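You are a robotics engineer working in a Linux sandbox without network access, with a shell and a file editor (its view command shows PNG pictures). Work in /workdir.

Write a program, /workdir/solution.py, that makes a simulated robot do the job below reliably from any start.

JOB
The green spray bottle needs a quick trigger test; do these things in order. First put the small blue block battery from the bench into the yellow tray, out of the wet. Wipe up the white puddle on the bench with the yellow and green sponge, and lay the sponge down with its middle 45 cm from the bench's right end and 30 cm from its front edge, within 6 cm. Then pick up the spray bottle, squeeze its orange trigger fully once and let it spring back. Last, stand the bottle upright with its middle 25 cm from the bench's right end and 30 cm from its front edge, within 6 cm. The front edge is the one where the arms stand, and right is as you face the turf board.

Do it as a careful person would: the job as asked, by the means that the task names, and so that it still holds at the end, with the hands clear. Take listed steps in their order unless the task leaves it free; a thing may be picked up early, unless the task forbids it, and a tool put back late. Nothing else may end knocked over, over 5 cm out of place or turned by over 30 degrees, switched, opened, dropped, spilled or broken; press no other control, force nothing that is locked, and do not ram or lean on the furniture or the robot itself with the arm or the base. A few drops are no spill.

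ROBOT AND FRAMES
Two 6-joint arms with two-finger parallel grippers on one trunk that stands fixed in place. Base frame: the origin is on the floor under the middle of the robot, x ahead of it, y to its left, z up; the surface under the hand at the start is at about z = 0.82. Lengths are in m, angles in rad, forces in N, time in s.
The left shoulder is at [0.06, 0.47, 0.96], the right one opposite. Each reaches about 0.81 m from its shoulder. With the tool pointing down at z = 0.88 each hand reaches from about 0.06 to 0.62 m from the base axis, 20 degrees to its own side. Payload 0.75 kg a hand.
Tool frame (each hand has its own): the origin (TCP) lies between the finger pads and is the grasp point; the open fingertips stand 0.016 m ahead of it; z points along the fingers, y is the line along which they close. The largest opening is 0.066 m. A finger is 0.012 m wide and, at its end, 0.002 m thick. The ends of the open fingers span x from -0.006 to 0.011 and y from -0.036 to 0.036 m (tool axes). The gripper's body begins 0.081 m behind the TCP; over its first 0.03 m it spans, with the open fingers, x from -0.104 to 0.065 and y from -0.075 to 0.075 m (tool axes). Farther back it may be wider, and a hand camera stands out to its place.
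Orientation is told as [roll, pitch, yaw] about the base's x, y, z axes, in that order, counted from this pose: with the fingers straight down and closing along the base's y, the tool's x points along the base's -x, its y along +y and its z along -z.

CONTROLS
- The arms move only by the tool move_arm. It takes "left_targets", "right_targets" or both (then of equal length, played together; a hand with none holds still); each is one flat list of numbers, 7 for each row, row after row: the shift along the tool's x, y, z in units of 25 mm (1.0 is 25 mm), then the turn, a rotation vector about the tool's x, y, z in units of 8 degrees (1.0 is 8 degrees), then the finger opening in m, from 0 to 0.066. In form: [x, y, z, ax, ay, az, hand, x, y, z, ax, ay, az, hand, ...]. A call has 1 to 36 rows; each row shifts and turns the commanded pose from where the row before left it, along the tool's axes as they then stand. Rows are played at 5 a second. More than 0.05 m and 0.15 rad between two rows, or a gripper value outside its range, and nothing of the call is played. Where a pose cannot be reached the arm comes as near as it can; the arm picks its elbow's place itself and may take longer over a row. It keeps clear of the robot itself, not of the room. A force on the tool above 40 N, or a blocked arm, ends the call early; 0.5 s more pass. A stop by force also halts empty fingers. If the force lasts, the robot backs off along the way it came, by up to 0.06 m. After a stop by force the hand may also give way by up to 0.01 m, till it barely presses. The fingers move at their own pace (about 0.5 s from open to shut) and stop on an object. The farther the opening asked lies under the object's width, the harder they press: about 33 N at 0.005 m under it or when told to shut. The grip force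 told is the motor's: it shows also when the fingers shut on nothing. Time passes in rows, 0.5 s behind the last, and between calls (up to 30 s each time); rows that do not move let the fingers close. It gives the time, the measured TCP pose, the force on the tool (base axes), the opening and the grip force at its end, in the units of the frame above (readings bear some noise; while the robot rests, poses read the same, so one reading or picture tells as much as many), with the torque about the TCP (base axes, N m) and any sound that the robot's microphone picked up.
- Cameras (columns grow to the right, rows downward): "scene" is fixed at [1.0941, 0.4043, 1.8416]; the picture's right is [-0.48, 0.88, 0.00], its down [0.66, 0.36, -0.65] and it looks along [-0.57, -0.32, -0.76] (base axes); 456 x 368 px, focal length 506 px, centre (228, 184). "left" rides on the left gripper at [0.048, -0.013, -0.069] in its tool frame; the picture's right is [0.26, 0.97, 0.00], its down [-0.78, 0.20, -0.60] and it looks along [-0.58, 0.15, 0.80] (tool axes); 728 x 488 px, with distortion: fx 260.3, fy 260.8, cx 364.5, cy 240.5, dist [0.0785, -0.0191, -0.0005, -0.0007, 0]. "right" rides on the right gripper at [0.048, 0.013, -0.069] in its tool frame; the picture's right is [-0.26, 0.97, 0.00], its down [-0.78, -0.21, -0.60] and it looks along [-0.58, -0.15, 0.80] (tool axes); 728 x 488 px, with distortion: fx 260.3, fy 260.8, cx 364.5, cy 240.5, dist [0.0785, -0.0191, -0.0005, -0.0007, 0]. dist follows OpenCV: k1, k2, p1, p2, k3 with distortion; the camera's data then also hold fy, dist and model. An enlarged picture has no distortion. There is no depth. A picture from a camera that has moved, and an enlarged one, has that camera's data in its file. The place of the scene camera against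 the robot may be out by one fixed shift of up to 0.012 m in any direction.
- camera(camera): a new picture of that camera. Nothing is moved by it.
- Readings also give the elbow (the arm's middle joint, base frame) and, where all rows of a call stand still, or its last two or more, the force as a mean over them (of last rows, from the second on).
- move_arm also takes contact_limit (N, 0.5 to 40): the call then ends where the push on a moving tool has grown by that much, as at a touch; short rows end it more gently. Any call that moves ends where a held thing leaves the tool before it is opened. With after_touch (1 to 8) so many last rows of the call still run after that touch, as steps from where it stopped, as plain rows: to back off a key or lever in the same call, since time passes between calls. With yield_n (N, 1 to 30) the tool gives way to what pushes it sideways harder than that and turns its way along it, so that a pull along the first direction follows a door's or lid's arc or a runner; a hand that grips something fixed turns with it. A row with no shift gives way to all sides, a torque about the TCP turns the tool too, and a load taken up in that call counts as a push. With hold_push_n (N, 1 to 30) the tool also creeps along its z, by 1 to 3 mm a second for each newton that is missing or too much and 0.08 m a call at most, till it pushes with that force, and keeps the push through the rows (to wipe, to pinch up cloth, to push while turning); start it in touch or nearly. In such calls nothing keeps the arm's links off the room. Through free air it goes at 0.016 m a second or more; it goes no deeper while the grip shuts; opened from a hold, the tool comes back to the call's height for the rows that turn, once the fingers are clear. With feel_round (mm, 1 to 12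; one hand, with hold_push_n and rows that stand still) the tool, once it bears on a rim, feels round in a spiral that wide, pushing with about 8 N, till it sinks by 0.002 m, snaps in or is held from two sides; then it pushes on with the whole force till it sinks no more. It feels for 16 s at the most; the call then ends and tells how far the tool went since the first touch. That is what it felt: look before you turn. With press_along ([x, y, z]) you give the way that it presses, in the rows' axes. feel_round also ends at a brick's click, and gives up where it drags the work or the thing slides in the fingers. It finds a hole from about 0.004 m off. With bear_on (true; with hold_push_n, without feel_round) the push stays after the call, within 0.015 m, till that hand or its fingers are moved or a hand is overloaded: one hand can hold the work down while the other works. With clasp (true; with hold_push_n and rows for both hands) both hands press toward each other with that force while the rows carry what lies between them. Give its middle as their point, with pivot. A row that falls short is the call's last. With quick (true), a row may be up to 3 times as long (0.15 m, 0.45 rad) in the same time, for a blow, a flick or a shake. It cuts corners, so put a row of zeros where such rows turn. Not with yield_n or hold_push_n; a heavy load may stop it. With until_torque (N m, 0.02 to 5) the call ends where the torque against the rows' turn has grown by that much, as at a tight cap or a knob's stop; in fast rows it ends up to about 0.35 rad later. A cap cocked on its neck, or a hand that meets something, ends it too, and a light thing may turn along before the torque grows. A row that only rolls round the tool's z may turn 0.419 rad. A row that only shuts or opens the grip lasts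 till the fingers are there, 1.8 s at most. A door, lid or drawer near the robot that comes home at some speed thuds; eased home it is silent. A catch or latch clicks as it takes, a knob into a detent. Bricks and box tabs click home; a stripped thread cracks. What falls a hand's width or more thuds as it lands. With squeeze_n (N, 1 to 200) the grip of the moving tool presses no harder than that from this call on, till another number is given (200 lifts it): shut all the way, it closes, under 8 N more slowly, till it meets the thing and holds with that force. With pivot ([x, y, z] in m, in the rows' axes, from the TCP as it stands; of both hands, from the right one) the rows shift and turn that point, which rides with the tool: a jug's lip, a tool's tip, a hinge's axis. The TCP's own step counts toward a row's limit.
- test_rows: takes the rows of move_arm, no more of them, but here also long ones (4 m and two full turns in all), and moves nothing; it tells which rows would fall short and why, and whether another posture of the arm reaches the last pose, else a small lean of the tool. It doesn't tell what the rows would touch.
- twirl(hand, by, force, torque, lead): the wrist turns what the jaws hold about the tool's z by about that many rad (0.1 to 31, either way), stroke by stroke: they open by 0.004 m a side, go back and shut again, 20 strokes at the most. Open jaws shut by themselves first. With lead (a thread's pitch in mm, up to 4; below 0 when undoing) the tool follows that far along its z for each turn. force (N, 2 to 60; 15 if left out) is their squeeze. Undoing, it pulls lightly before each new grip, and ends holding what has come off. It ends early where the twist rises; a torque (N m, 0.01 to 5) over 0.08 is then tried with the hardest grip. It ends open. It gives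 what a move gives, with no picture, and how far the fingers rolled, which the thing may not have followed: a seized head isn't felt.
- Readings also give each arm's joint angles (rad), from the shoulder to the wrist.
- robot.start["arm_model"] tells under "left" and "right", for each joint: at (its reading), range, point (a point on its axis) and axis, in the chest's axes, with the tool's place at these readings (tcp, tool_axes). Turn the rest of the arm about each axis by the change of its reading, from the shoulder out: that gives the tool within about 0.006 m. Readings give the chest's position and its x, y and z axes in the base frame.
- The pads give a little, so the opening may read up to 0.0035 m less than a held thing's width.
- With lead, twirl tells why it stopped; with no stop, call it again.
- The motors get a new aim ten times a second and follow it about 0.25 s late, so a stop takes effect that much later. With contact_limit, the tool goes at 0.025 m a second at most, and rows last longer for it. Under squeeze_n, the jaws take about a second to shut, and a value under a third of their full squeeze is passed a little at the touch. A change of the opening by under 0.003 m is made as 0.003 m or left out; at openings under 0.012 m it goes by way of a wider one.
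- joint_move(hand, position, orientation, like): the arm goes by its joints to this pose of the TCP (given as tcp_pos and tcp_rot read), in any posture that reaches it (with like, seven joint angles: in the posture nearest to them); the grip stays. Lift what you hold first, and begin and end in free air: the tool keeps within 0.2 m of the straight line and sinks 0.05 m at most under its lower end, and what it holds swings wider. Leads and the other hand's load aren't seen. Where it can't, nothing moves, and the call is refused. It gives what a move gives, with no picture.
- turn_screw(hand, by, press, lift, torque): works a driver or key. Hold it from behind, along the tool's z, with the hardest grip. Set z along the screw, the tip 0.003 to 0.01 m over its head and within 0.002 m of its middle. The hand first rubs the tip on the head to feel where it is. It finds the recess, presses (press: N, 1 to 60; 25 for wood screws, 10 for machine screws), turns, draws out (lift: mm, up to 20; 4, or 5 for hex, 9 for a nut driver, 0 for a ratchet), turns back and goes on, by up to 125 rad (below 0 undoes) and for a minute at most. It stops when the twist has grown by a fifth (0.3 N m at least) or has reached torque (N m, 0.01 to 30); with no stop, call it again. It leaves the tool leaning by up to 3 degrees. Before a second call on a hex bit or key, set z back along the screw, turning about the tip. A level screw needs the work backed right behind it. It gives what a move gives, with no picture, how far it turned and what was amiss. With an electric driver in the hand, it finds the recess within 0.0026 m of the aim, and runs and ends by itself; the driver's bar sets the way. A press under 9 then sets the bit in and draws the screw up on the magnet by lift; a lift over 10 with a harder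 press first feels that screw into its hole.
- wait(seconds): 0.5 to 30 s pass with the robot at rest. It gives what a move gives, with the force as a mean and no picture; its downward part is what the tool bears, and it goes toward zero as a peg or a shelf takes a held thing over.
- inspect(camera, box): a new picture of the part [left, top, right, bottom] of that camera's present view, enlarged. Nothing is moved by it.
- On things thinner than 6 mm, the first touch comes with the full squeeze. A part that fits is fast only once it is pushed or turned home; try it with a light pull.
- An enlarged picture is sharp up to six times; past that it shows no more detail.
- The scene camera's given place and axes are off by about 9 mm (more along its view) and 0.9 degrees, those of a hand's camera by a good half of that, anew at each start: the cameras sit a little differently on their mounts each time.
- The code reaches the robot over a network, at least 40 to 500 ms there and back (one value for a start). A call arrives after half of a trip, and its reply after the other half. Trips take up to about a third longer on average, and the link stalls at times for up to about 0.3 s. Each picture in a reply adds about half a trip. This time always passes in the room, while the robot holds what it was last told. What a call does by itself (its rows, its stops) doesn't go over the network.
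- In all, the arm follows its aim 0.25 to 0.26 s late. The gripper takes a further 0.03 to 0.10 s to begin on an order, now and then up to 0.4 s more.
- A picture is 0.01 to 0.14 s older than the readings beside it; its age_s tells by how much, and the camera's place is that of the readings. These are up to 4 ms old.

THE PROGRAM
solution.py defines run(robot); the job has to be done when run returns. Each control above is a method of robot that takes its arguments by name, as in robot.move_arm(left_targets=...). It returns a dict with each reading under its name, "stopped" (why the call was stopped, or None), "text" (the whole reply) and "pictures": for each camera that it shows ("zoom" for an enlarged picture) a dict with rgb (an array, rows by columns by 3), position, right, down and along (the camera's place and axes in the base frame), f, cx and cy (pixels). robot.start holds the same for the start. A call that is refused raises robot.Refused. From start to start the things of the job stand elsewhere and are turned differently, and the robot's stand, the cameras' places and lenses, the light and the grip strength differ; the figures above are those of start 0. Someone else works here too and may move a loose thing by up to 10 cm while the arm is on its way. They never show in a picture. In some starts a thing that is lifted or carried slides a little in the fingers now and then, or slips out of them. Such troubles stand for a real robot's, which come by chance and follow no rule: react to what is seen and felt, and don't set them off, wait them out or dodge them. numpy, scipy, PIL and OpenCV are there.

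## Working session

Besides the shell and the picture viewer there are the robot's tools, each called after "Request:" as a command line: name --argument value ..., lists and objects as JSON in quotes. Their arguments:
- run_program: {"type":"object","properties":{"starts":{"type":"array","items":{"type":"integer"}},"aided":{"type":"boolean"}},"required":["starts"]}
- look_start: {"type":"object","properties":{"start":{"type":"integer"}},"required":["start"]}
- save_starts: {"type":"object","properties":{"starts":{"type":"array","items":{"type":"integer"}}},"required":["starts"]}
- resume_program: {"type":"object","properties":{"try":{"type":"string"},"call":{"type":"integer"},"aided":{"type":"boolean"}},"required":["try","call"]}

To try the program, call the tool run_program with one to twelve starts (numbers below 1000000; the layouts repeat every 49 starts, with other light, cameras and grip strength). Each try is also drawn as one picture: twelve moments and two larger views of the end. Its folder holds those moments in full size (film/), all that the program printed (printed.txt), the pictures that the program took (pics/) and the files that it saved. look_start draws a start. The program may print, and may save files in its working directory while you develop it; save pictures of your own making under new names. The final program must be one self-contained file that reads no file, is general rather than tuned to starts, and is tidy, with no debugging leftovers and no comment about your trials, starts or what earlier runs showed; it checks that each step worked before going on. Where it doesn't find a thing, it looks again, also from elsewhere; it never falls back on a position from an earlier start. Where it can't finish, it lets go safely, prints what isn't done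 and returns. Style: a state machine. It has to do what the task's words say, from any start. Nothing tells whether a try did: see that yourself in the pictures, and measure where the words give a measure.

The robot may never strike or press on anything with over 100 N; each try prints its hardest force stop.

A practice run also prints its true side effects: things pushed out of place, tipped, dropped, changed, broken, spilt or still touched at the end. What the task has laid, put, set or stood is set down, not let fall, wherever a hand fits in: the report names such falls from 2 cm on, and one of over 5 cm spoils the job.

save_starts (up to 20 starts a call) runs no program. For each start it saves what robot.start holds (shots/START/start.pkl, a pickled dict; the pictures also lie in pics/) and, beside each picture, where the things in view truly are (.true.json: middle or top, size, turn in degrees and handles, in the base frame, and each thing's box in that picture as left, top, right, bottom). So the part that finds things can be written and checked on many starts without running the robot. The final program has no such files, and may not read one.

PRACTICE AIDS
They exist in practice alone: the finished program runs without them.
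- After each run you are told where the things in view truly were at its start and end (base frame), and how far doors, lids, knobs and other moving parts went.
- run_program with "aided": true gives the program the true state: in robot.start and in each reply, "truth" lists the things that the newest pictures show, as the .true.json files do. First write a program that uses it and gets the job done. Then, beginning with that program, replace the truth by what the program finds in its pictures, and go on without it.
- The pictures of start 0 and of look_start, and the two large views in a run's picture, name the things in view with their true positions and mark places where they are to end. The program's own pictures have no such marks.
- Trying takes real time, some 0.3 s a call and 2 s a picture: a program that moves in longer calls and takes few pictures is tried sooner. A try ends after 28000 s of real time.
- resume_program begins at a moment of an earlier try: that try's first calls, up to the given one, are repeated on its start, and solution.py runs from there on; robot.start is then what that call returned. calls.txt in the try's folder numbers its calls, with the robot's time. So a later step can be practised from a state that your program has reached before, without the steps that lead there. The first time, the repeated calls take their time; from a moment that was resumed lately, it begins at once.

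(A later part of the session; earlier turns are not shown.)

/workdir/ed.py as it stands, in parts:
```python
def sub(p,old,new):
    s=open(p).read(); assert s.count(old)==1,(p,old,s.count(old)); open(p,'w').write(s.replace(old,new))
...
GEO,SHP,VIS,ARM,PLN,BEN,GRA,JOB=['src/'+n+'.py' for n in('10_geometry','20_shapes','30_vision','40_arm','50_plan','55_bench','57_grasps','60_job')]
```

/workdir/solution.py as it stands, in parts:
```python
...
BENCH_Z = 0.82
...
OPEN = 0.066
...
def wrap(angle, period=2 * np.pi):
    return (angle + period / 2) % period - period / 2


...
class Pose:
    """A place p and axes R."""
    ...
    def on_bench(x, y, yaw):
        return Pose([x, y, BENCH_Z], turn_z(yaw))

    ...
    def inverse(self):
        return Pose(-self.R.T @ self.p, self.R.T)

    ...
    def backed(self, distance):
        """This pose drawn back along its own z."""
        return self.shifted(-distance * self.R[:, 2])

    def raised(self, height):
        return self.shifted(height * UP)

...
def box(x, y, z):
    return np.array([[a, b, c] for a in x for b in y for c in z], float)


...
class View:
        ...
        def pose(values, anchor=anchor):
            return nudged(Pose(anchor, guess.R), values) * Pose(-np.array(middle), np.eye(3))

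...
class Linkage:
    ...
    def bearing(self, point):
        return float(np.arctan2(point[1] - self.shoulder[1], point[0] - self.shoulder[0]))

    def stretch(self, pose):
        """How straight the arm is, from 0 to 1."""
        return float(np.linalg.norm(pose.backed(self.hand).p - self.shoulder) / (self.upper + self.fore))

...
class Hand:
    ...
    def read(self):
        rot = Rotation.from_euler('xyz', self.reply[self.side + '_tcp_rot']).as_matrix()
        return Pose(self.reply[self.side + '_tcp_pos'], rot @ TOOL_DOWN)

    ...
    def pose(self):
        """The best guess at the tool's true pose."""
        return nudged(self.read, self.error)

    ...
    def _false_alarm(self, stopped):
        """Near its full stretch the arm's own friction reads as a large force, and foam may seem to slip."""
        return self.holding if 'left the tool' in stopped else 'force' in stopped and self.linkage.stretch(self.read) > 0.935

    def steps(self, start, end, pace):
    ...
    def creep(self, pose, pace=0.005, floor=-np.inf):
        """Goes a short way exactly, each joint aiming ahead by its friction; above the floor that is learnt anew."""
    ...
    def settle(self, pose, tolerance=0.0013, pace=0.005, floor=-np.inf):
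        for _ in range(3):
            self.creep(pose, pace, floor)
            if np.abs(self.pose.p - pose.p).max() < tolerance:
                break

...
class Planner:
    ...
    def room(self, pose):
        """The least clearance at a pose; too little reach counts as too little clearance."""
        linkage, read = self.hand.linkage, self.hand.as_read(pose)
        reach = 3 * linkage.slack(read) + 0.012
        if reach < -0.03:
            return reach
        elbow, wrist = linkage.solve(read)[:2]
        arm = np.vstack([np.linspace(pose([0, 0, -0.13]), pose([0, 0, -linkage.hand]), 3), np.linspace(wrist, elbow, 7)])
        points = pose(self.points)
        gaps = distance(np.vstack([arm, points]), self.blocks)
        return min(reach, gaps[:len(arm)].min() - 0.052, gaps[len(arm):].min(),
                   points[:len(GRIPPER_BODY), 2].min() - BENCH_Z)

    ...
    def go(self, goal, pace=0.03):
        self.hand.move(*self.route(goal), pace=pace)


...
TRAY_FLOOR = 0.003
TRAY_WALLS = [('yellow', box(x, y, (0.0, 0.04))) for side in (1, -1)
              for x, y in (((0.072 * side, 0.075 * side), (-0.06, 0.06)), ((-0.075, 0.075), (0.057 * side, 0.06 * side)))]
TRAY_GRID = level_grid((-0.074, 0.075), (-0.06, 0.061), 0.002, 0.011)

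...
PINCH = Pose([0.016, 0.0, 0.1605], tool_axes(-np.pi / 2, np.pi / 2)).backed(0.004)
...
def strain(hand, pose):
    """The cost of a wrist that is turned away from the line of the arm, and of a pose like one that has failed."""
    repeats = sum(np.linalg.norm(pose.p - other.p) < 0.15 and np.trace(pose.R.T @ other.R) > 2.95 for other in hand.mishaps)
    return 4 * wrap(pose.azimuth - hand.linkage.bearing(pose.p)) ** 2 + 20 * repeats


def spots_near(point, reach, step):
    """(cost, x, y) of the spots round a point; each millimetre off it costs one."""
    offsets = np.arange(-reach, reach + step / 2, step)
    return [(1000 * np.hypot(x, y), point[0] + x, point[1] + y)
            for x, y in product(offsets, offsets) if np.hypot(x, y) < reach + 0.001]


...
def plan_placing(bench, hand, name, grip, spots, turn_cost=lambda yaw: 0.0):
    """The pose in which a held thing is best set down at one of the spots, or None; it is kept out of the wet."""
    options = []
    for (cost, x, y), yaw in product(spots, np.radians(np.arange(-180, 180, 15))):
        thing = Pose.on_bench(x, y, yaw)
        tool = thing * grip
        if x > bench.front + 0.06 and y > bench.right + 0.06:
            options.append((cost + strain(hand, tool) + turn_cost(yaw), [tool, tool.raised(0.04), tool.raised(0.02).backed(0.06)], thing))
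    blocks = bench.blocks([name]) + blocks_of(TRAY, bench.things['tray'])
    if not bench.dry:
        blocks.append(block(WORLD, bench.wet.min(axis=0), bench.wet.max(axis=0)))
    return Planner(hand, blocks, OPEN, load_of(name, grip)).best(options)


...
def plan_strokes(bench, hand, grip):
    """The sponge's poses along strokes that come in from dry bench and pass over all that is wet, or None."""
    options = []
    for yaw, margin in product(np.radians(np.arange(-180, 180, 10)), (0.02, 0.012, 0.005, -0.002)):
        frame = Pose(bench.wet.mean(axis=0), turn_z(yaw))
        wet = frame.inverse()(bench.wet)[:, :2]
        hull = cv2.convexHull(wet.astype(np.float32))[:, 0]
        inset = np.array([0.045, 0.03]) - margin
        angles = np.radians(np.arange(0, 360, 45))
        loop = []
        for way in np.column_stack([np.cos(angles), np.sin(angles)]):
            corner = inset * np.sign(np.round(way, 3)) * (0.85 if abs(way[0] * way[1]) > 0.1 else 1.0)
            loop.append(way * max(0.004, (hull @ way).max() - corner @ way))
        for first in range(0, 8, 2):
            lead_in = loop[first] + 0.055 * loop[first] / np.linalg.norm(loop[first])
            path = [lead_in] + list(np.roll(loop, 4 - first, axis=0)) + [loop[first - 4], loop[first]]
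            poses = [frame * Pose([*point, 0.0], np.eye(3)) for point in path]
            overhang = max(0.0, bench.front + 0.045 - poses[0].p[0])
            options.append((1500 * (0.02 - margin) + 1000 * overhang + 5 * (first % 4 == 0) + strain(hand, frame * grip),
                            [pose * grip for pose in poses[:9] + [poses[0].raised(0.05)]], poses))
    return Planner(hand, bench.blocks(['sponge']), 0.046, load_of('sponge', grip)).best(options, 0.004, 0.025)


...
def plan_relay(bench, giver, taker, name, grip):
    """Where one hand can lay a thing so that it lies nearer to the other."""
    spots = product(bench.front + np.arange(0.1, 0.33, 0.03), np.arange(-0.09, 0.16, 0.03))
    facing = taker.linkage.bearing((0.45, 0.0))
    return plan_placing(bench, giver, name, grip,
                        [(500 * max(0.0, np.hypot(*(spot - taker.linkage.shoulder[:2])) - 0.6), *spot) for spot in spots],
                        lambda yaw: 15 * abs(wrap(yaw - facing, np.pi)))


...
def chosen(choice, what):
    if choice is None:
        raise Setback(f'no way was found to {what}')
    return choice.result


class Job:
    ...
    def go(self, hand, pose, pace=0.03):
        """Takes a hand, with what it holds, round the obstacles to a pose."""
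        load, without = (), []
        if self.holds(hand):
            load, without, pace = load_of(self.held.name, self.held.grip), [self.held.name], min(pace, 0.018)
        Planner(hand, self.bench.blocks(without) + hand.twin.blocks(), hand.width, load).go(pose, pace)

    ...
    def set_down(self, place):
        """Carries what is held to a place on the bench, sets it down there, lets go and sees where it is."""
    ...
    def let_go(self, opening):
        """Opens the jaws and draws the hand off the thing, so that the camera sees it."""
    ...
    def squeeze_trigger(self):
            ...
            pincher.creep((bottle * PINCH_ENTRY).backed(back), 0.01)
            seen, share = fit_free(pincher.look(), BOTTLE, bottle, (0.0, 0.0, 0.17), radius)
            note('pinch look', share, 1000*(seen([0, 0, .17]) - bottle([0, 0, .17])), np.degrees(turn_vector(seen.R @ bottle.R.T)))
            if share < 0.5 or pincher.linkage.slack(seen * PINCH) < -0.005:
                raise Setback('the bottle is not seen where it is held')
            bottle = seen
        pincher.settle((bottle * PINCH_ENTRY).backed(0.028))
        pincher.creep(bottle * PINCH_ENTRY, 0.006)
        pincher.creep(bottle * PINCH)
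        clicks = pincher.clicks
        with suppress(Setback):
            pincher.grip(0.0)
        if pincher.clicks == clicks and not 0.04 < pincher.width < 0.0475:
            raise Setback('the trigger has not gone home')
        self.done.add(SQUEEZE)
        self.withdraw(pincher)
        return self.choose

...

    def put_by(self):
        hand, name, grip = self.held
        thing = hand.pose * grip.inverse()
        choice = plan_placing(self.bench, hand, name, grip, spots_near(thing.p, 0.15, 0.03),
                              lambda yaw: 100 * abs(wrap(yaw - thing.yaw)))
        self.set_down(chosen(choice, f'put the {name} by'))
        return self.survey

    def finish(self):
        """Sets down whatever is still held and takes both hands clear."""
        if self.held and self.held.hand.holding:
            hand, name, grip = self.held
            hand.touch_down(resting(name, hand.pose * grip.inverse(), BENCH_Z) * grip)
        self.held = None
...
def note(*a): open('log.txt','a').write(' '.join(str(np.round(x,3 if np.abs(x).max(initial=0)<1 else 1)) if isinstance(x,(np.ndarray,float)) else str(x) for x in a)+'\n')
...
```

```bash
cd /workdir; cp -r src old/src_025; cat ed.py; cat > e7.py <<'EOF'
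from ed import *
sub(JOB, """        pincher.creep(bottle * PINCH)
""", """        pincher.settle(bottle * PINCH, 0.003)
""")
sub(JOB, """    def put_by(self):
        hand, name, grip = self.held
        thing = hand.pose * grip.inverse()
        choice = plan_placing(self.bench, hand, name, grip, spots_near(thing.p, 0.15, 0.03),
                              lambda yaw: 100 * abs(wrap(yaw - thing.yaw)))
        self.set_down(chosen(choice, f'put the {name} by'))
        return self.survey
""", """    def put_by(self):
        \"\"\"Sets down close by what is held; a bottle that has slid till it stands on the bench is just let go.\"\"\"
        hand, name, grip = self.held
        thing = hand.pose * grip.inverse()
        if name == 'bottle' and thing.p[2] < BENCH_Z + 0.008 and thing.R[2, 2] > 0.99:
            self.bench.things[name] = Pose.on_bench(*thing.p[:2], thing.yaw)
            self.let_go(OPEN)
        else:
            choice = plan_placing(self.bench, hand, name, grip, spots_near(thing.p, 0.15, 0.03),
                                  lambda yaw: 100 * abs(wrap(yaw - thing.yaw)))
            self.set_down(chosen(choice, f'put the {name} by'))
        return self.survey
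""")
sub(ARM, """        return self.holding if 'left the tool' in stopped else 'force' in stopped and self.linkage.stretch(self.read) > 0.935
""", """        if 'left the tool' in stopped:
            return self.holding
        return 'force' in stopped and self.linkage.stretch(self.read) > 0.935
""")
sub(PLN, """        arm = np.vstack([np.linspace(pose([0, 0, -0.13]), pose([0, 0, -linkage.hand]), 3), np.linspace(wrist, elbow, 7)])
""", """        arm = np.vstack([np.linspace(pose([0, 0, -0.13]), pose([0, 0, -linkage.hand]), 3),
                         np.linspace(wrist, elbow, 7)])
""")
sub(BEN, """TRAY_WALLS = [('yellow', box(x, y, (0.0, 0.04))) for side in (1, -1)
              for x, y in (((0.072 * side, 0.075 * side), (-0.06, 0.06)), ((-0.075, 0.075), (0.057 * side, 0.06 * side)))]
""", """TRAY_WALLS = [('yellow', box(x, y, (0.0, 0.04)) * [side, side, 1]) for side in (1, -1)
              for x, y in (((0.072, 0.075), (-0.06, 0.06)), ((-0.075, 0.075), (0.057, 0.06)))]
""")
sub(GRA, """    repeats = sum(np.linalg.norm(pose.p - other.p) < 0.15 and np.trace(pose.R.T @ other.R) > 2.95 for other in hand.mishaps)
""", """    repeats = sum(np.linalg.norm(pose.p - other.p) < 0.15 and np.trace(pose.R.T @ other.R) > 2.95
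                  for other in hand.mishaps)
""")
sub(GRA, """            options.append((cost + strain(hand, tool) + turn_cost(yaw), [tool, tool.raised(0.04), tool.raised(0.02).backed(0.06)], thing))
""", """            poses = [tool, tool.raised(0.04), tool.raised(0.02).backed(0.06)]
            options.append((cost + strain(hand, tool) + turn_cost(yaw), poses, thing))
""")
sub(GRA, """            options.append((1500 * (0.02 - margin) + 1000 * overhang + 5 * (first % 4 == 0) + strain(hand, frame * grip),
                            [pose * grip for pose in poses[:9] + [poses[0].raised(0.05)]], poses))
""", """            cost = 1500 * (0.02 - margin) + 1000 * overhang + 5 * (first % 4 == 0) + strain(hand, frame * grip)
            options.append((cost, [pose * grip for pose in poses[:9] + [poses[0].raised(0.05)]], poses))
""")
sub(GRA, """    spots = product(bench.front + np.arange(0.1, 0.33, 0.03), np.arange(-0.09, 0.16, 0.03))
    facing = taker.linkage.bearing((0.45, 0.0))
    return plan_placing(bench, giver, name, grip,
                        [(500 * max(0.0, np.hypot(*(spot - taker.linkage.shoulder[:2])) - 0.6), *spot) for spot in spots],
                        lambda yaw: 15 * abs(wrap(yaw - facing, np.pi)))
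""", """    spots = [(500 * max(0.0, np.hypot(*(spot - taker.linkage.shoulder[:2])) - 0.6), *spot)
             for spot in product(bench.front + np.arange(0.1, 0.33, 0.03), np.arange(-0.09, 0.16, 0.03))]
    facing = taker.linkage.bearing((0.45, 0.0))
    return plan_placing(bench, giver, name, grip, spots, lambda yaw: 15 * abs(wrap(yaw - facing, np.pi)))
""")
EOF
python3 e7.py
cat > final.sh <<'EOF'
#!/bin/sh
# the deliverable: sources without the note lines and without the harness
cd /workdir; cat src/*.py | grep -v "^ *note(" > solution.py
python3 -m py_compile solution.py; awk 'length>120{print FILENAME": "FNR": "length}' solution.py; grep -n "note(\|azl" solution.py; wc -l solution.py
EOF
chmod +x final.sh; ./final.sh; python3 -m pyflakes solution.py 2>&1 | head
```

```text
def sub(p,old,new):
    s=open(p).read(); assert s.count(old)==1,(p,old,s.count(old)); open(p,'w').write(s.replace(old,new))
def between(p,a,b,new):
    s=open(p).read(); i=s.index(a); j=s.index(b,i); open(p,'w').write(s[:i]+new+s[j:])
GEO,SHP,VIS,ARM,PLN,BEN,GRA,JOB=['src/'+n+'.py' for n in('10_geometry','20_shapes','30_vision','40_arm','50_plan','55_bench','57_grasps','60_job')]
1774 solution.py
python3.13: No module named pyflakes
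```

```bash
cd /workdir; cat > lint.py <<'EOF'
import ast,collections,builtins
src=open('solution.py').read(); t=ast.parse(src)
loads=collections.Counter()
for n in ast.walk(t):
    if isinstance(n,ast.Name) and isinstance(n.ctx,ast.Load): loads[n.id]+=1
    if isinstance(n,ast.Attribute) and isinstance(n.ctx,ast.Load): loads[n.attr]+=1
for n in ast.walk(t):
    if isinstance(n,(ast.FunctionDef,ast.ClassDef)) and not loads[n.name] and not n.name.startswith('__'): print('unused def',n.name)
    if isinstance(n,ast.Attribute) and isinstance(n.ctx,ast.Store) and not loads[n.attr]: print('unused attr',n.attr)
    if isinstance(n,ast.alias) and not loads[n.asname or n.name]: print('unused import',n.name)
    if isinstance(n,ast.FunctionDef):
        st={m.id for m in ast.walk(n) if isinstance(m,ast.Name) and isinstance(m.ctx,ast.Store)}|{a.arg for a in n.args.args}
        ld={m.id for m in ast.walk(n) if isinstance(m,ast.Name) and isinstance(m.ctx,ast.Load)}
        for v in st-ld-{'_','self'}: print('unused local',n.name,v)
for n in t.body:
    if isinstance(n,ast.Assign):
        for m in ast.walk(n.targets[0]):
            if isinstance(m,ast.Name) and not loads[m.id]: print('unused const',m.id)
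defined={m.id for m in ast.walk(t) if isinstance(m,ast.Name) and isinstance(m.ctx,ast.Store)}|{m.arg for m in ast.walk(t) if isinstance(m,ast.arg)}|{m.name for m in ast.walk(t) if isinstance(m,(ast.FunctionDef,ast.ClassDef,ast.ExceptHandler))}|{m.asname or m.name for m in ast.walk(t) if isinstance(m,ast.alias)}|set(dir(builtins))
print('undefined',{m.id for m in ast.walk(t) if isinstance(m,ast.Name)}-defined)
EOF
python3 lint.py
```

```text
undefined set()
```

Request:
run_program --starts '[200,201,202,203,204,205,206,207,208,209,210,211]'

```text
start 200: the simulator could not run this start; take another

start 201: the program ran to its end; ended at 254 s after 151 calls; force stops 0; side effects: none; picture: runs/026_start201/film.png
truly, at the start (base frame, m): block battery middle [0.56, -0.015, 0.828], turned -95.0 degrees; samples tray middle [0.515, 0.26, 0.84], turned 57.0 degrees; sponge middle [0.321, 0.198, 0.836]; small spray bottle trigger middle [0.317, -0.141, 1.0], turned to -0.0 degrees (shut 0.0, open 20.0); small spray bottle middle [0.347, -0.149, 0.932], turned -15.0 degrees; barbed joiner middle [0.472, 0.252, 0.831], turned 65.0 degrees; barbed elbow middle [0.514, 0.216, 0.831], turned 57.0 degrees; barbed end stop middle [0.512, 0.309, 0.831], turned 47.0 degrees; barbed tee middle [0.55, 0.271, 0.831], turned 57.0 degrees; pipe offcut middle [0.349, 0.45, 0.828], turned -90.0 degrees; sprinkler cap with the brown nozzle middle [0.674, -0.035, 0.946], turned -90.0 degrees; filter head middle [0.669, -0.13, 0.917], turned -90.0 degrees; sprinkler cap with the green nozzle middle [0.679, 0.035, 0.911], turned -90.0 degrees; sprinkler riser with the brown nozzle middle [0.674, -0.035, 0.9], slid to -0.0 (shut 0.0, open 0.08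); catch cup middle [0.664, 0.14, 0.868], turned -90.0 degrees
truly, at the end (base frame, m): block battery middle [0.513, 0.254, 0.831], turned -87.0 degrees; samples tray middle [0.517, 0.258, 0.84], turned 57.0 degrees; sponge middle [0.491, 0.051, 0.836]; bench top top [0.565, 0.37, 0.82], turned -90.0 degrees; small spray bottle trigger middle [0.518, -0.133, 1.0], turned to -0.0 degrees (shut 0.0, open 20.0); small spray bottle middle [0.492, -0.15, 0.932], turned -149.0 degrees; pipe offcut middle [0.349, 0.45, 0.828], turned -90.0 degrees; barbed joiner middle [0.473, 0.25, 0.831], turned 67.0 degrees; barbed end stop middle [0.514, 0.307, 0.831], turned 47.0 degrees; barbed elbow middle [0.516, 0.214, 0.831], turned 57.0 degrees; barbed tee middle [0.552, 0.269, 0.831], turned 57.0 degrees
truly, parts that move: small spray bottle trigger turns from 0 (shut) to 20 (open) degrees: -0 at the start, -0 to 20 on the way, -0 at the end; sprinkler riser with the brown nozzle slides from 0 (shut) to 80 (open) mm: -0 at the start, -0 to -0 on the way, -0 at the end; sprinkler riser with the green nozzle slides from 0 (shut) to 45 (open) mm: -0 at the start, -0 to -0 on the way, -0 at the end; blue tap lever turns from 0 (shut) to 90 (open) degrees: 0 at the start, 0 to 0 on the way, 0 at the end; red mains valve lever turns from 0 (shut) to 90 (open) degrees: -0 at the start, -0 to -0 on the way, -0 at the end; drip line diaphragm stem slides from 0 (shut) to 6 (open) mm: -0 at the start, -0 to -0 on the way, -0 at the end

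start 202: the program ran to its end; ended at 326 s after 186 calls; force stops 0; side effects: none; picture: runs/026_start202/film.png
truly, at the start (base frame, m): block battery middle [0.585, -0.003, 0.828], turned -122.0 degrees; samples tray middle [0.579, 0.31, 0.84], turned -151.0 degrees; sponge middle [0.364, 0.223, 0.836]; bench top top [0.615, 0.37, 0.82], turned -90.0 degrees; small spray bottle trigger middle [0.343, -0.127, 1.0], turned to -0.0 degrees (shut 0.0, open 20.0); small spray bottle middle [0.374, -0.124, 0.932], turned 6.0 degrees; barbed end stop middle [0.559, 0.265, 0.831], turned -161.0 degrees; barbed tee middle [0.543, 0.316, 0.831], turned -151.0 degrees; pipe offcut middle [0.405, 0.45, 0.828], turned -90.0 degrees; barbed joiner middle [0.621, 0.297, 0.831], turned -143.0 degrees; barbed elbow middle [0.601, 0.348, 0.831], turned -151.0 degrees; catch cup middle [0.72, 0.14, 0.868], turned -90.0 degrees
truly, at the end (base frame, m): block battery middle [0.596, 0.317, 0.831], turned -133.0 degrees; samples tray middle [0.581, 0.31, 0.84], turned -151.0 degrees; sponge middle [0.542, 0.051, 0.836]; bench top top [0.615, 0.37, 0.82], turned -90.0 degrees; small spray bottle trigger middle [0.56, -0.137, 1.0], turned to -0.0 degrees (shut 0.0, open 20.0); small spray bottle middle [0.533, -0.152, 0.932], turned -150.0 degrees; pipe offcut middle [0.405, 0.45, 0.828], turned -90.0 degrees; barbed tee middle [0.546, 0.316, 0.831], turned -151.0 degrees; barbed end stop middle [0.561, 0.265, 0.831], turned -161.0 degrees; barbed elbow middle [0.603, 0.349, 0.831], turned -153.0 degrees
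truly, parts that move: small spray bottle trigger turns from 0 (shut) to 20 (open) degrees: -0 at the start, -0 to 20 on the way, -0 at the end; sprinkler riser with the brown nozzle slides from 0 (shut) to 80 (open) mm: -0 at the start, -0 to -0 on the way, -0 at the end; sprinkler riser with the green nozzle slides from 0 (shut) to 45 (open) mm: -0 at the start, -0 to -0 on the way, -0 at the end; drip line bleed lever turns from 0 (shut) to 90 (open) degrees: 0 at the start, 0 to 0 on the way, 0 at the end
squeeze_trigger: it found no way there; nothing moved

start 203: the program ran to its end; ended at 364 s after 209 calls; force stops 0; side effects: none; picture: runs/026_start203/film.png
truly, at the start (base frame, m): block battery middle [0.602, -0.022, 0.828], turned 36.0 degrees; samples tray middle [0.589, 0.371, 0.84], turned 49.0 degrees; sponge middle [0.371, 0.198, 0.836]; bench top top [0.665, 0.37, 0.82], turned -90.0 degrees; small spray bottle trigger middle [0.37, -0.22, 1.0], turned to -0.0 degrees (shut 0.0, open 20.0); small spray bottle middle [0.382, -0.192, 0.932], turned 67.0 degrees; pipe offcut middle [0.43, 0.45, 0.828], turned -90.0 degrees; barbed joiner middle [0.545, 0.37, 0.831], turned 57.0 degrees; barbed elbow middle [0.581, 0.327, 0.831], turned 48.0 degrees; barbed tee middle [0.625, 0.377, 0.831], turned 49.0 degrees; barbed end stop middle [0.593, 0.42, 0.831], turned 39.0 degrees
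truly, at the end (base frame, m): block battery middle [0.588, 0.365, 0.831], turned 64.0 degrees; samples tray middle [0.591, 0.371, 0.84], turned 48.0 degrees; sponge middle [0.59, 0.054, 0.836]; bench top top [0.665, 0.37, 0.82], turned -90.0 degrees; small spray bottle trigger middle [0.625, -0.132, 1.0], turned to -0.0 degrees (shut 0.0, open 20.0); small spray bottle middle [0.598, -0.147, 0.932], turned -150.0 degrees; pipe offcut middle [0.43, 0.45, 0.828], turned -90.0 degrees; barbed joiner middle [0.547, 0.369, 0.831], turned 56.0 degrees; measuring jug middle [0.41, 0.685, 0.892], turned -90.0 degrees; barbed elbow middle [0.583, 0.327, 0.831], turned 48.0 degrees; barbed end stop middle [0.595, 0.419, 0.831], turned 38.0 degrees
truly, parts that move: small spray bottle trigger turns from 0 (shut) to 20 (open) degrees: -0 at the start, -0 to 20 on the way, -0 at the end; sprinkler riser with the green nozzle slides from 0 (shut) to 45 (open) mm: -0 at the start, -0 to -0 on the way, -0 at the end; sprinkler riser with the brown nozzle slides from 0 (shut) to 80 (open) mm: -0 at the start, -0 to -0 on the way, -0 at the end

start 204: the program ran to its end; ended at 248 s after 153 calls; force stops 0; side effects: none; picture: runs/026_start204/film.png
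truly, at the start (base frame, m): block battery middle [0.454, 0.185, 0.828], turned -30.0 degrees; samples tray middle [0.437, 0.318, 0.84], turned -175.0 degrees; sponge middle [0.339, 0.115, 0.836]; bench top top [0.565, 0.37, 0.82], turned -90.0 degrees; small spray bottle trigger middle [0.286, -0.261, 1.0], turned to -0.0 degrees (shut 0.0, open 20.0); small spray bottle middle [0.258, -0.25, 0.932], turned 159.0 degrees; barbed end stop middle [0.401, 0.285, 0.831], turned 175.0 degrees; barbed joiner middle [0.47, 0.289, 0.831], turned -167.0 degrees; barbed tee middle [0.407, 0.338, 0.831], turned -175.0 degrees; filter head middle [0.682, -0.13, 0.917], turned -90.0 degrees; sprinkler cap with the brown nozzle middle [0.687, -0.035, 0.946], turned -90.0 degrees; sprinkler riser with the brown nozzle middle [0.687, -0.035, 0.9], slid to -0.0 (shut 0.0, open 0.08); barbed elbow middle [0.473, 0.344, 0.831], turned -175.0 degrees; filter bowl middle [0.682, -0.13, 0.861], turned -90.0 degrees; tall pop-up sprinkler middle [0.687, -0.035, 0.88], turned -90.0 degrees; sprinkler cap with the green nozzle middle [0.692, 0.035, 0.911], turned -90.0 degrees
truly, at the end (base frame, m): block battery middle [0.444, 0.322, 0.831], turned 109.0 degrees; samples tray middle [0.438, 0.322, 0.84], turned -175.0 degrees; sponge middle [0.492, 0.052, 0.836]; bench top top [0.565, 0.37, 0.82], turned -90.0 degrees; small spray bottle trigger middle [0.525, -0.136, 1.0], turned to -0.0 degrees (shut 0.0, open 20.0); small spray bottle middle [0.498, -0.151, 0.932], turned -152.0 degrees; pipe offcut middle [0.362, 0.45, 0.828], turned -90.0 degrees; barbed tee middle [0.409, 0.339, 0.831], turned -175.0 degrees; barbed end stop middle [0.402, 0.288, 0.831], turned 175.0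 degrees; barbed elbow middle [0.474, 0.346, 0.831], turned -174.0 degrees; barbed joiner middle [0.471, 0.291, 0.831], turned -167.0 degrees
truly, parts that move: small spray bottle trigger turns from 0 (shut) to 20 (open) degrees: -0 at the start, -0 to 20 on the way, -0 at the end; sprinkler riser with the brown nozzle slides from 0 (shut) to 80 (open) mm: -0 at the start, -0 to -0 on the way, -0 at the end; sprinkler riser with the green nozzle slides from 0 (shut) to 45 (open) mm: -0 at the start, -0 to -0 on the way, -0 at the end

start 205: the program ran to its end; ended at 262 s after 175 calls; force stops 0; side effects: none; picture: runs/026_start205/film.png
truly, at the start (base frame, m): block battery middle [0.493, 0.14, 0.828], turned 176.0 degrees; samples tray middle [0.546, 0.303, 0.84], turned -170.0 degrees; sponge middle [0.368, 0.266, 0.836]; small spray bottle trigger middle [0.355, -0.156, 1.0], turned to -0.0 degrees (shut 0.0, open 20.0); small spray bottle middle [0.35, -0.125, 0.932], turned 98.0 degrees; barbed end stop middle [0.513, 0.267, 0.831], turned 180.0 degrees; barbed tee middle [0.515, 0.321, 0.831], turned -170.0 degrees; barbed joiner middle [0.581, 0.276, 0.831], turned -162.0 degrees; barbed elbow middle [0.58, 0.332, 0.831], turned -170.0 degrees
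truly, at the end (base frame, m): block battery middle [0.555, 0.306, 0.831], turned -154.0 degrees; samples tray middle [0.548, 0.302, 0.84], turned -170.0 degrees; sponge middle [0.54, 0.095, 0.836]; bench top top [0.615, 0.42, 0.82], turned -90.0 degrees; small spray bottle trigger middle [0.566, -0.081, 1.0], turned to -0.0 degrees (shut 0.0, open 20.0); small spray bottle middle [0.544, -0.103, 0.932], turned -134.0 degrees; pipe offcut middle [0.414, 0.5, 0.828], turned -90.0 degrees; barbed tee middle [0.516, 0.32, 0.831], turned -170.0 degrees; barbed end stop middle [0.514, 0.266, 0.831], turned 180.0 degrees; barbed elbow middle [0.581, 0.331, 0.831], turned -170.0 degrees; barbed joiner middle [0.583, 0.276, 0.831], turned -162.0 degrees
truly, parts that move: small spray bottle trigger turns from 0 (shut) to 20 (open) degrees: -0 at the start, -0 to 20 on the way, -0 at the end; sprinkler riser with the green nozzle slides from 0 (shut) to 45 (open) mm: -0 at the start, -0 to -0 on the way, -0 at the end; sprinkler riser with the brown nozzle slides from 0 (shut) to 80 (open) mm: -0 at the start, -0 to -0 on the way, -0 at the end; blue tap lever turns from 0 (shut) to 90 (open) degrees: 0 at the start, 0 to 0 on the way, 0 at the end

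start 206: the program ran to its end; ended at 334 s after 206 calls; force stops 0; side effects: none; picture: runs/026_start206/film.png
truly, at the start (base frame, m): block battery middle [0.577, -0.03, 0.828], turned 111.0 degrees; samples tray middle [0.59, 0.343, 0.84], turned 81.0 degrees; sponge middle [0.438, 0.277, 0.836]; bench top top [0.615, 0.37, 0.82], turned -90.0 degrees; small spray bottle trigger middle [0.386, -0.262, 1.0], turned to -0.0 degrees (shut 0.0, open 20.0); small spray bottle middle [0.417, -0.262, 0.932], turned 0.0 degrees; barbed joiner middle [0.554, 0.319, 0.831], turned 89.0 degrees; pipe offcut middle [0.418, 0.45, 0.828], turned -90.0 degrees; barbed elbow middle [0.606, 0.302, 0.831], turned 81.0 degrees; barbed end stop middle [0.567, 0.386, 0.831], turned 71.0 degrees; barbed tee middle [0.617, 0.367, 0.831], turned 81.0 degrees; filter head middle [0.738, -0.13, 0.917], turned -90.0 degrees
truly, at the end (base frame, m): block battery middle [0.596, 0.336, 0.831], turned -84.0 degrees; samples tray middle [0.591, 0.342, 0.84], turned 81.0 degrees; sponge middle [0.542, 0.044, 0.836]; bench top top [0.615, 0.37, 0.82], turned -90.0 degrees; small spray bottle trigger middle [0.552, -0.133, 1.0], turned to -0.0 degrees (shut 0.0, open 20.0); small spray bottle middle [0.526, -0.149, 0.932], turned -150.0 degrees; pipe offcut middle [0.418, 0.45, 0.828], turned -90.0 degrees; measuring jug middle [0.36, 0.685, 0.892], turned -90.0 degrees; barbed joiner middle [0.555, 0.318, 0.831], turned 89.0 degrees; barbed end stop middle [0.568, 0.385, 0.831], turned 71.0 degrees
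truly, parts that move: small spray bottle trigger turns from 0 (shut) to 20 (open) degrees: -0 at the start, -0 to 20 on the way, -0 at the end; sprinkler riser with the brown nozzle slides from 0 (shut) to 80 (open) mm: -0 at the start, -0 to -0 on the way, -0 at the end; sprinkler riser with the green nozzle slides from 0 (shut) to 45 (open) mm: -0 at the start, -0 to -0 on the way, -0 at the end; station one bleed lever turns from 0 (shut) to 90 (open) degrees: 0 at the start, 0 to 0 on the way, 0 at the end
squeeze_trigger: it found no way there; nothing moved

start 207: the program ran to its end; ended at 371 s after 218 calls; force stops 0; side effects: none; picture: runs/026_start207/film.png
truly, at the start (base frame, m): block battery middle [0.61, 0.119, 0.828], turned -144.0 degrees; samples tray middle [0.557, 0.285, 0.84], turned -40.0 degrees; sponge middle [0.283, 0.164, 0.836]; small spray bottle trigger middle [0.29, -0.117, 1.0], turned to -0.0 degrees (shut 0.0, open 20.0); small spray bottle middle [0.288, -0.087, 0.932], turned 93.0 degrees; barbed elbow middle [0.513, 0.291, 0.831], turned -40.0 degrees; barbed tee middle [0.564, 0.249, 0.831], turned -40.0 degrees; barbed joiner middle [0.554, 0.329, 0.831], turned -32.0 degrees; barbed end stop middle [0.606, 0.283, 0.831], turned -50.0 degrees; pipe offcut middle [0.393, 0.45, 0.828], turned -90.0 degrees; catch cup middle [0.708, 0.14, 0.868], turned -90.0 degrees; sprinkler cap with the green nozzle middle [0.723, 0.035, 0.911], turned -90.0 degrees; sprinkler cap with the brown nozzle middle [0.718, -0.035, 0.946], turned -90.0 degrees; sprinkler riser with the green nozzle middle [0.723, 0.035, 0.882], slid to -0.0 (shut 0.0, open 0.045); catch cup middle [0.718, 0.24, 0.868], turned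 -90.0 degrees
truly, at the end (base frame, m): block battery middle [0.556, 0.286, 0.831], turned -113.0 degrees; samples tray middle [0.559, 0.284, 0.84], turned -40.0 degrees; sponge middle [0.552, 0.069, 0.836]; bench top top [0.615, 0.37, 0.82], turned -90.0 degrees; small spray bottle trigger middle [0.471, -0.168, 1.0], turned to -0.0 degrees (shut 0.0, open 20.0); small spray bottle middle [0.498, -0.153, 0.932], turned 30.0 degrees; pipe offcut middle [0.393, 0.45, 0.828], turned -90.0 degrees; barbed elbow middle [0.516, 0.291, 0.831], turned -40.0 degrees; barbed joiner middle [0.557, 0.328, 0.831], turned -32.0 degrees; barbed tee middle [0.567, 0.248, 0.831], turned -41.0 degrees
truly, parts that move: small spray bottle trigger turns from 0 (shut) to 20 (open) degrees: -0 at the start, -0 to 20 on the way, -0 at the end; sprinkler riser with the green nozzle slides from 0 (shut) to 45 (open) mm: -0 at the start, -0 to -0 on the way, -0 at the end; sprinkler riser with the brown nozzle slides from 0 (shut) to 80 (open) mm: -0 at the start, -0 to -0 on the way, -0 at the end
pick_sponge: the sponge has left the fingers

start 208: the program ran to its end; ended at 247 s after 156 calls; force stops 0; side effects: none; picture: runs/026_start208/film.png
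truly, at the start (base frame, m): block battery middle [0.552, 0.005, 0.828], turned 11.0 degrees; samples tray middle [0.465, 0.371, 0.84], turned 12.0 degrees; sponge middle [0.372, 0.214, 0.836]; small spray bottle trigger middle [0.271, -0.041, 1.0], turned to -0.0 degrees (shut 0.0, open 20.0); small spray bottle middle [0.282, -0.07, 0.932], turned -69.0 degrees; barbed elbow middle [0.433, 0.341, 0.831], turned 12.0 degrees; filter head middle [0.677, -0.08, 0.917], turned -90.0 degrees; sprinkler cap with the brown nozzle middle [0.682, 0.015, 0.946], turned -90.0 degrees; filter bowl middle [0.677, -0.08, 0.861], turned -90.0 degrees; sprinkler riser with the brown nozzle middle [0.682, 0.015, 0.9], slid to -0.0 (shut 0.0, open 0.08); barbed joiner middle [0.429, 0.396, 0.831], turned 20.0 degrees; tall pop-up sprinkler middle [0.682, 0.015, 0.88], turned -90.0 degrees; barbed tee middle [0.497, 0.354, 0.831], turned 12.0 degrees; sprinkler cap with the green nozzle middle [0.687, 0.085, 0.911], turned -90.0 degrees; sprinkler riser with the green nozzle middle [0.687, 0.085, 0.882], slid to -0.0 (shut 0.0, open 0.045); short pop-up sprinkler middle [0.687, 0.085, 0.862], turned -90.0 degrees
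truly, at the end (base frame, m): block battery middle [0.464, 0.368, 0.831], turned 103.0 degrees; samples tray middle [0.467, 0.369, 0.84], turned 12.0 degrees; sponge middle [0.487, 0.092, 0.836]; bench top top [0.565, 0.42, 0.82], turned -90.0 degrees; small spray bottle trigger middle [0.523, -0.079, 1.0], turned to -0.0 degrees (shut 0.0, open 20.0); small spray bottle middle [0.501, -0.1, 0.932], turned -136.0 degrees; pipe offcut middle [0.357, 0.5, 0.828], turned -90.0 degrees; barbed joiner middle [0.431, 0.395, 0.831], turned 21.0 degrees; barbed elbow middle [0.435, 0.34, 0.831], turned 12.0 degrees; barbed end stop middle [0.499, 0.406, 0.831], turned 2.0 degrees; barbed tee middle [0.5, 0.353, 0.831], turned 10.0 degrees
truly, parts that move: small spray bottle trigger turns from 0 (shut) to 20 (open) degrees: -0 at the start, -0 to 20 on the way, -0 at the end; sprinkler riser with the brown nozzle slides from 0 (shut) to 80 (open) mm: -0 at the start, -0 to -0 on the way, -0 at the end; sprinkler riser with the green nozzle slides from 0 (shut) to 45 (open) mm: -0 at the start, -0 to -0 on the way, -0 at the end; blue tap lever turns from 0 (shut) to 90 (open) degrees: 0 at the start, 0 to 0 on the way, 0 at the end

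start 209: the program ran to its end; ended at 333 s after 218 calls; force stops 0; side effects: none; picture: runs/026_start209/film.png
truly, at the start (base frame, m): block battery middle [0.597, -0.063, 0.828], turned 52.0 degrees; samples tray middle [0.507, 0.232, 0.84], turned 178.0 degrees; sponge middle [0.293, 0.121, 0.836]; bench top top [0.615, 0.27, 0.82], turned -90.0 degrees; small spray bottle trigger middle [0.35, -0.194, 1.0], turned to -0.0 degrees (shut 0.0, open 20.0); small spray bottle middle [0.37, -0.217, 0.932], turned -48.0 degrees; barbed end stop middle [0.467, 0.204, 0.831], turned 168.0 degrees; barbed tee middle [0.48, 0.256, 0.831], turned 178.0 degrees; barbed joiner middle [0.536, 0.199, 0.831], turned -174.0 degrees; pipe offcut middle [0.38, 0.35, 0.828], turned -90.0 degrees; barbed elbow middle [0.546, 0.254, 0.831], turned 178.0 degrees; sprinkler cap with the brown nozzle middle [0.705, -0.135, 0.946], turned -90.0 degrees; filter head middle [0.7, -0.23, 0.917], turned -90.0 degrees; catch cup middle [0.695, 0.04, 0.868], turned -90.0 degrees; catch cup middle [0.705, 0.14, 0.868], turned -90.0 degrees; sprinkler riser with the brown nozzle middle [0.705, -0.135, 0.9], slid to -0.0 (shut 0.0, open 0.08)
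truly, at the end (base frame, m): block battery middle [0.516, 0.235, 0.831], turned 13.0 degrees; samples tray middle [0.507, 0.232, 0.84], turned 178.0 degrees; sponge middle [0.532, -0.034, 0.836]; bench top top [0.615, 0.27, 0.82], turned -90.0 degrees; small spray bottle trigger middle [0.572, -0.227, 1.0], turned to -0.0 degrees (shut 0.0, open 20.0); small spray bottle middle [0.545, -0.242, 0.932], turned -150.0 degrees; pipe offcut middle [0.38, 0.35, 0.828], turned -90.0 degrees; barbed tee middle [0.48, 0.255, 0.831], turned 178.0 degrees; barbed end stop middle [0.468, 0.203, 0.831], turned 168.0 degrees; barbed elbow middle [0.546, 0.253, 0.831], turned 178.0 degrees; barbed joiner middle [0.536, 0.199, 0.831], turned -174.0 degrees; insulating tape middle [0.545, 0.585, 0.829], turned -90.0 degrees
truly, parts that move: small spray bottle trigger turns from 0 (shut) to 20 (open) degrees: -0 at the start, -0 to 20 on the way, -0 at the end; sprinkler riser with the brown nozzle slides from 0 (shut) to 80 (open) mm: -0 at the start, -0 to -0 on the way, -0 at the end; sprinkler riser with the green nozzle slides from 0 (shut) to 45 (open) mm: -0 at the start, -0 to -0 on the way, -0 at the end
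pick_bottle: the bottle has slid down in the fingers

start 210: the program ran to its end; ended at 281 s after 179 calls; force stops 0; side effects: none; picture: runs/026_start210/film.png
truly, at the start (base frame, m): block battery middle [0.657, -0.1, 0.828], turned -92.0 degrees; samples tray middle [0.535, 0.265, 0.84], turned 38.0 degrees; sponge middle [0.315, 0.126, 0.836]; bench top top [0.615, 0.27, 0.82], turned -90.0 degrees; small spray bottle trigger middle [0.26, -0.244, 1.0], turned to -0.0 degrees (shut 0.0, open 20.0); small spray bottle middle [0.291, -0.246, 0.932], turned -3.0 degrees; filter head middle [0.732, -0.23, 0.917], turned -90.0 degrees; barbed elbow middle [0.519, 0.224, 0.831], turned 38.0 degrees; sprinkler cap with the brown nozzle middle [0.737, -0.135, 0.946], turned -90.0 degrees; barbed joiner middle [0.492, 0.272, 0.831], turned 46.0 degrees; filter bowl middle [0.732, -0.23, 0.861], turned -90.0 degrees; sprinkler riser with the brown nozzle middle [0.737, -0.135, 0.9], slid to -0.0 (shut 0.0, open 0.08); pipe offcut middle [0.412, 0.35, 0.828], turned -90.0 degrees; tall pop-up sprinkler middle [0.737, -0.135, 0.88], turned -90.0 degrees; sprinkler cap with the green nozzle middle [0.742, -0.065, 0.911], turned -90.0 degrees; barbed tee middle [0.571, 0.264, 0.831], turned 38.0 degrees
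truly, at the end (base frame, m): block battery middle [0.534, 0.257, 0.831], turned -126.0 degrees; samples tray middle [0.537, 0.262, 0.84], turned 38.0 degrees; sponge middle [0.526, -0.036, 0.836]; bench top top [0.615, 0.27, 0.82], turned -90.0 degrees; small spray bottle trigger middle [0.564, -0.215, 1.0], turned to -0.0 degrees (shut 0.0, open 20.0); small spray bottle middle [0.538, -0.232, 0.932], turned -147.0 degrees; pipe offcut middle [0.412, 0.35, 0.828], turned -90.0 degrees; barbed joiner middle [0.493, 0.269, 0.831], turned 46.0 degrees; barbed end stop middle [0.549, 0.309, 0.831], turned 28.0 degrees; barbed elbow middle [0.521, 0.221, 0.831], turned 38.0 degrees; insulating tape middle [0.545, 0.585, 0.829], turned -90.0 degrees; barbed tee middle [0.573, 0.261, 0.831], turned 38.0 degrees
truly, parts that move: small spray bottle trigger turns from 0 (shut) to 20 (open) degrees: -0 at the start, -0 to 20 on the way, -0 at the end; sprinkler riser with the brown nozzle slides from 0 (shut) to 80 (open) mm: -0 at the start, -0 to -0 on the way, -0 at the end; sprinkler riser with the green nozzle slides from 0 (shut) to 45 (open) mm: -0 at the start, -0 to -0 on the way, -0 at the end; drip line bleed lever turns from 0 (shut) to 90 (open) degrees: 0 at the start, 0 to 0 on the way, 0 at the end

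start 211: the program ran to its end; ended at 515 s after 352 calls; force stops 0; side effects: spray tipped; picture: runs/026_start211/film.png
truly, at the start (base frame, m): block battery middle [0.491, 0.142, 0.828], turned 107.0 degrees; samples tray middle [0.565, 0.272, 0.84], turned 0.0 degrees; sponge middle [0.321, 0.173, 0.836]; bench top top [0.615, 0.37, 0.82], turned -90.0 degrees; small spray bottle trigger middle [0.418, -0.169, 1.0], turned to -0.0 degrees (shut 0.0, open 20.0); small spray bottle middle [0.436, -0.194, 0.932], turned -54.0 degrees; barbed elbow middle [0.527, 0.249, 0.831], turned 0.0 degrees; barbed joiner middle [0.535, 0.304, 0.831], turned 8.0 degrees; barbed tee middle [0.593, 0.249, 0.831], turned 0.0 degrees; barbed end stop middle [0.604, 0.302, 0.831], turned -10.0 degrees; pipe offcut middle [0.397, 0.45, 0.828], turned -90.0 degrees; filter head middle [0.717, -0.13, 0.917], turned -90.0 degrees; sprinkler cap with the brown nozzle middle [0.722, -0.035, 0.946], turned -90.0 degrees; catch cup middle [0.712, 0.14, 0.868], turned -90.0 degrees; sprinkler cap with the green nozzle middle [0.727, 0.035, 0.911], turned -90.0 degrees; sprinkler riser with the brown nozzle middle [0.722, -0.035, 0.9], slid to -0.0 (shut 0.0, open 0.08)
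truly, at the end (base frame, m): block battery middle [0.553, 0.267, 0.831], turned 75.0 degrees; samples tray middle [0.566, 0.271, 0.84], turned 0.0 degrees; sponge middle [0.537, 0.043, 0.836]; bench top top [0.615, 0.37, 0.82], turned -90.0 degrees; small spray bottle trigger middle [0.614, -0.013, 0.836], turned to -0.0 degrees (shut 0.0, open 20.0); small spray bottle middle [0.559, -0.064, 0.842], turned -72.0 degrees; pipe offcut middle [0.397, 0.45, 0.828], turned -90.0 degrees; measuring jug middle [0.36, 0.685, 0.892], turned -90.0 degrees; barbed joiner middle [0.536, 0.303, 0.831], turned 8.0 degrees; barbed elbow middle [0.528, 0.248, 0.831], turned 0.0 degrees; barbed end stop middle [0.605, 0.301, 0.831], turned -10.0 degrees
truly, parts that move: small spray bottle trigger turns from 0 (shut) to 20 (open) degrees: -0 at the start, -0 to 20 on the way, -0 at the end; sprinkler riser with the brown nozzle slides from 0 (shut) to 80 (open) mm: -0 at the start, -0 to -0 on the way, -0 at the end; sprinkler riser with the green nozzle slides from 0 (shut) to 45 (open) mm: -0 at the start, -0 to -0 on the way, -0 at the end; blue tap lever turns from 0 (shut) to 90 (open) degrees: 0 at the start, 0 to 0 on the way, 0 at the end
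pick_bottle: the bottle has slid down in the fingers
stand_bottle: the right arm stopped in row 4 (right hand): the held thing left the tool; the commanded pose is now the measured one
survey: not everything has been found
survey: not everything has been found
survey: not everything has been found
survey: not everything has been found
survey: not everything has been found
survey: not everything has been found
survey: not everything has been found
survey: not everything has been found
not done: stand the bottle in its place
```

View /workdir/runs/026_start211/film.png

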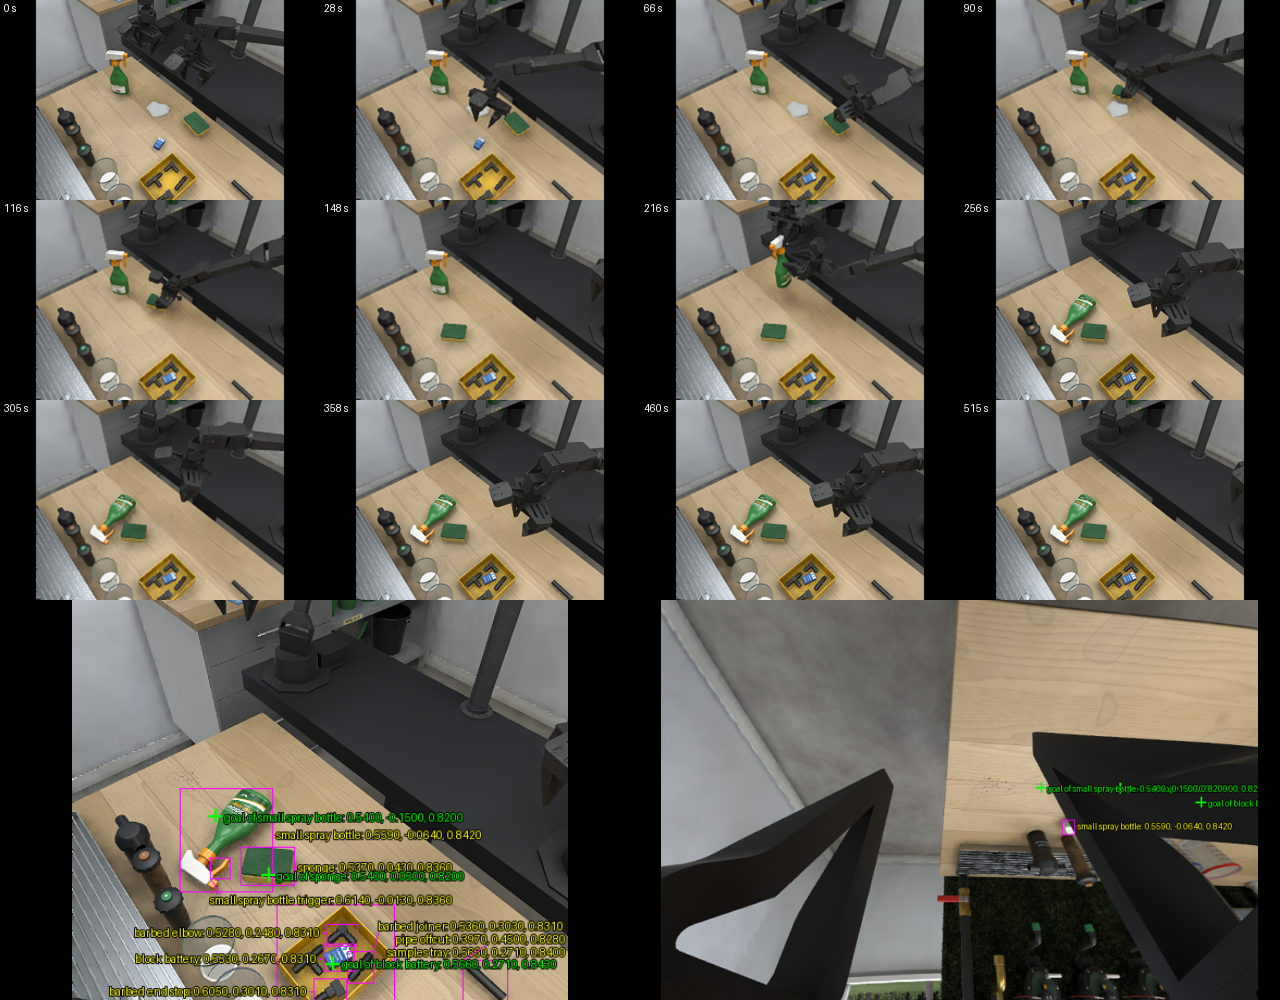

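```bash
cd /workdir; ls runs/026_start211 runs/026_start211/film; ls runs/026_start211/pics | wc -l; sed -n 95,200p runs/026_start211/calls.txt | cut -c1-200
```

```text
runs/026_start211:
calls.txt
film
film.png
pics
printed.txt
solution.py

runs/026_start211/film:
00_0s.png
01_28s.png
02_66s.png
03_90s.png
04_116s.png
05_148s.png
06_216s.png
07_256s.png
08_305s.png
09_358s.png
10_460s.png
11_515s.png
254
95 148.2 s move_arm
96 153.1 s move_arm
97 153.2 s camera
98 155.2 s move_arm
99 155.2 s camera
100 158.1 s move_arm
101 159.7 s move_arm
102 161.4 s move_arm
103 161.5 s camera
104 163.1 s move_arm
105 165.3 s move_arm
106 169.7 s move_arm
107 169.8 s camera
108 172.8 s move_arm
109 172.9 s camera
110 176.1 s move_arm
111 176.2 s camera
112 179.2 s move_arm
113 181.2 s move_arm
114 181.3 s camera
115 183.8 s move_arm
116 183.9 s camera
117 187.1 s move_arm
118 191.9 s move_arm
119 192.0 s camera
120 193.9 s move_arm
121 194.0 s camera
122 196.8 s move_arm
123 198.4 s move_arm
124 200.2 s move_arm
125 200.3 s camera
126 204.6 s move_arm
127 204.6 s camera
128 206.8 s move_arm
129 210.4 s joint_move
130 211.6 s move_arm
131 211.6 s camera
132 214.3 s move_arm
133 214.4 s camera
134 216.3 s move_arm
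135 216.4 s camera
136 218.1 s move_arm
137 218.2 s camera
138 219.5 s move_arm
139 220.8 s move_arm
140 222.8 s move_arm
141 224.0 s move_arm
142 225.4 s move_arm
143 226.8 s move_arm
144 228.9 s move_arm
145 230.1 s move_arm
146 233.4 s joint_move
147 233.5 s camera
148 235.5 s move_arm
149 236.3 s joint_move
150 237.8 s move_arm
151 240.7 s move_arm
152 241.5 s joint_move
153 243.1 s move_arm
154 243.2 s camera
155 245.7 s move_arm
156 245.8 s camera
157 247.6 s move_arm
158 247.7 s camera
159 250.5 s move_arm
160 252.5 s move_arm
161 252.6 s camera
162 255.1 s move_arm
163 255.1 s camera
164 255.6 s camera
165 258.0 s move_arm
166 259.8 s move_arm
167 259.9 s camera
168 262.3 s move_arm
169 262.4 s camera
170 264.9 s move_arm
171 265.0 s camera
172 268.5 s move_arm
173 271.1 s move_arm
174 271.1 s camera
175 273.7 s move_arm
176 273.8 s camera
177 275.4 s move_arm
178 277.0 s move_arm
179 277.1 s camera
180 279.6 s move_arm
181 279.6 s camera
182 281.5 s move_arm
183 281.5 s camera
184 284.3 s move_arm
185 286.3 s move_arm
186 286.4 s camera
187 288.9 s move_arm
188 288.9 s camera
189 289.4 s camera
190 291.8 s move_arm
191 293.6 s move_arm
192 293.7 s camera
193 296.1 s move_arm
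194 296.2 s camera
195 298.7 s move_arm
196 298.8 s camera
197 302.3 s move_arm
198 305.1 s move_arm
199 305.1 s camera
200 307.8 s move_arm
```

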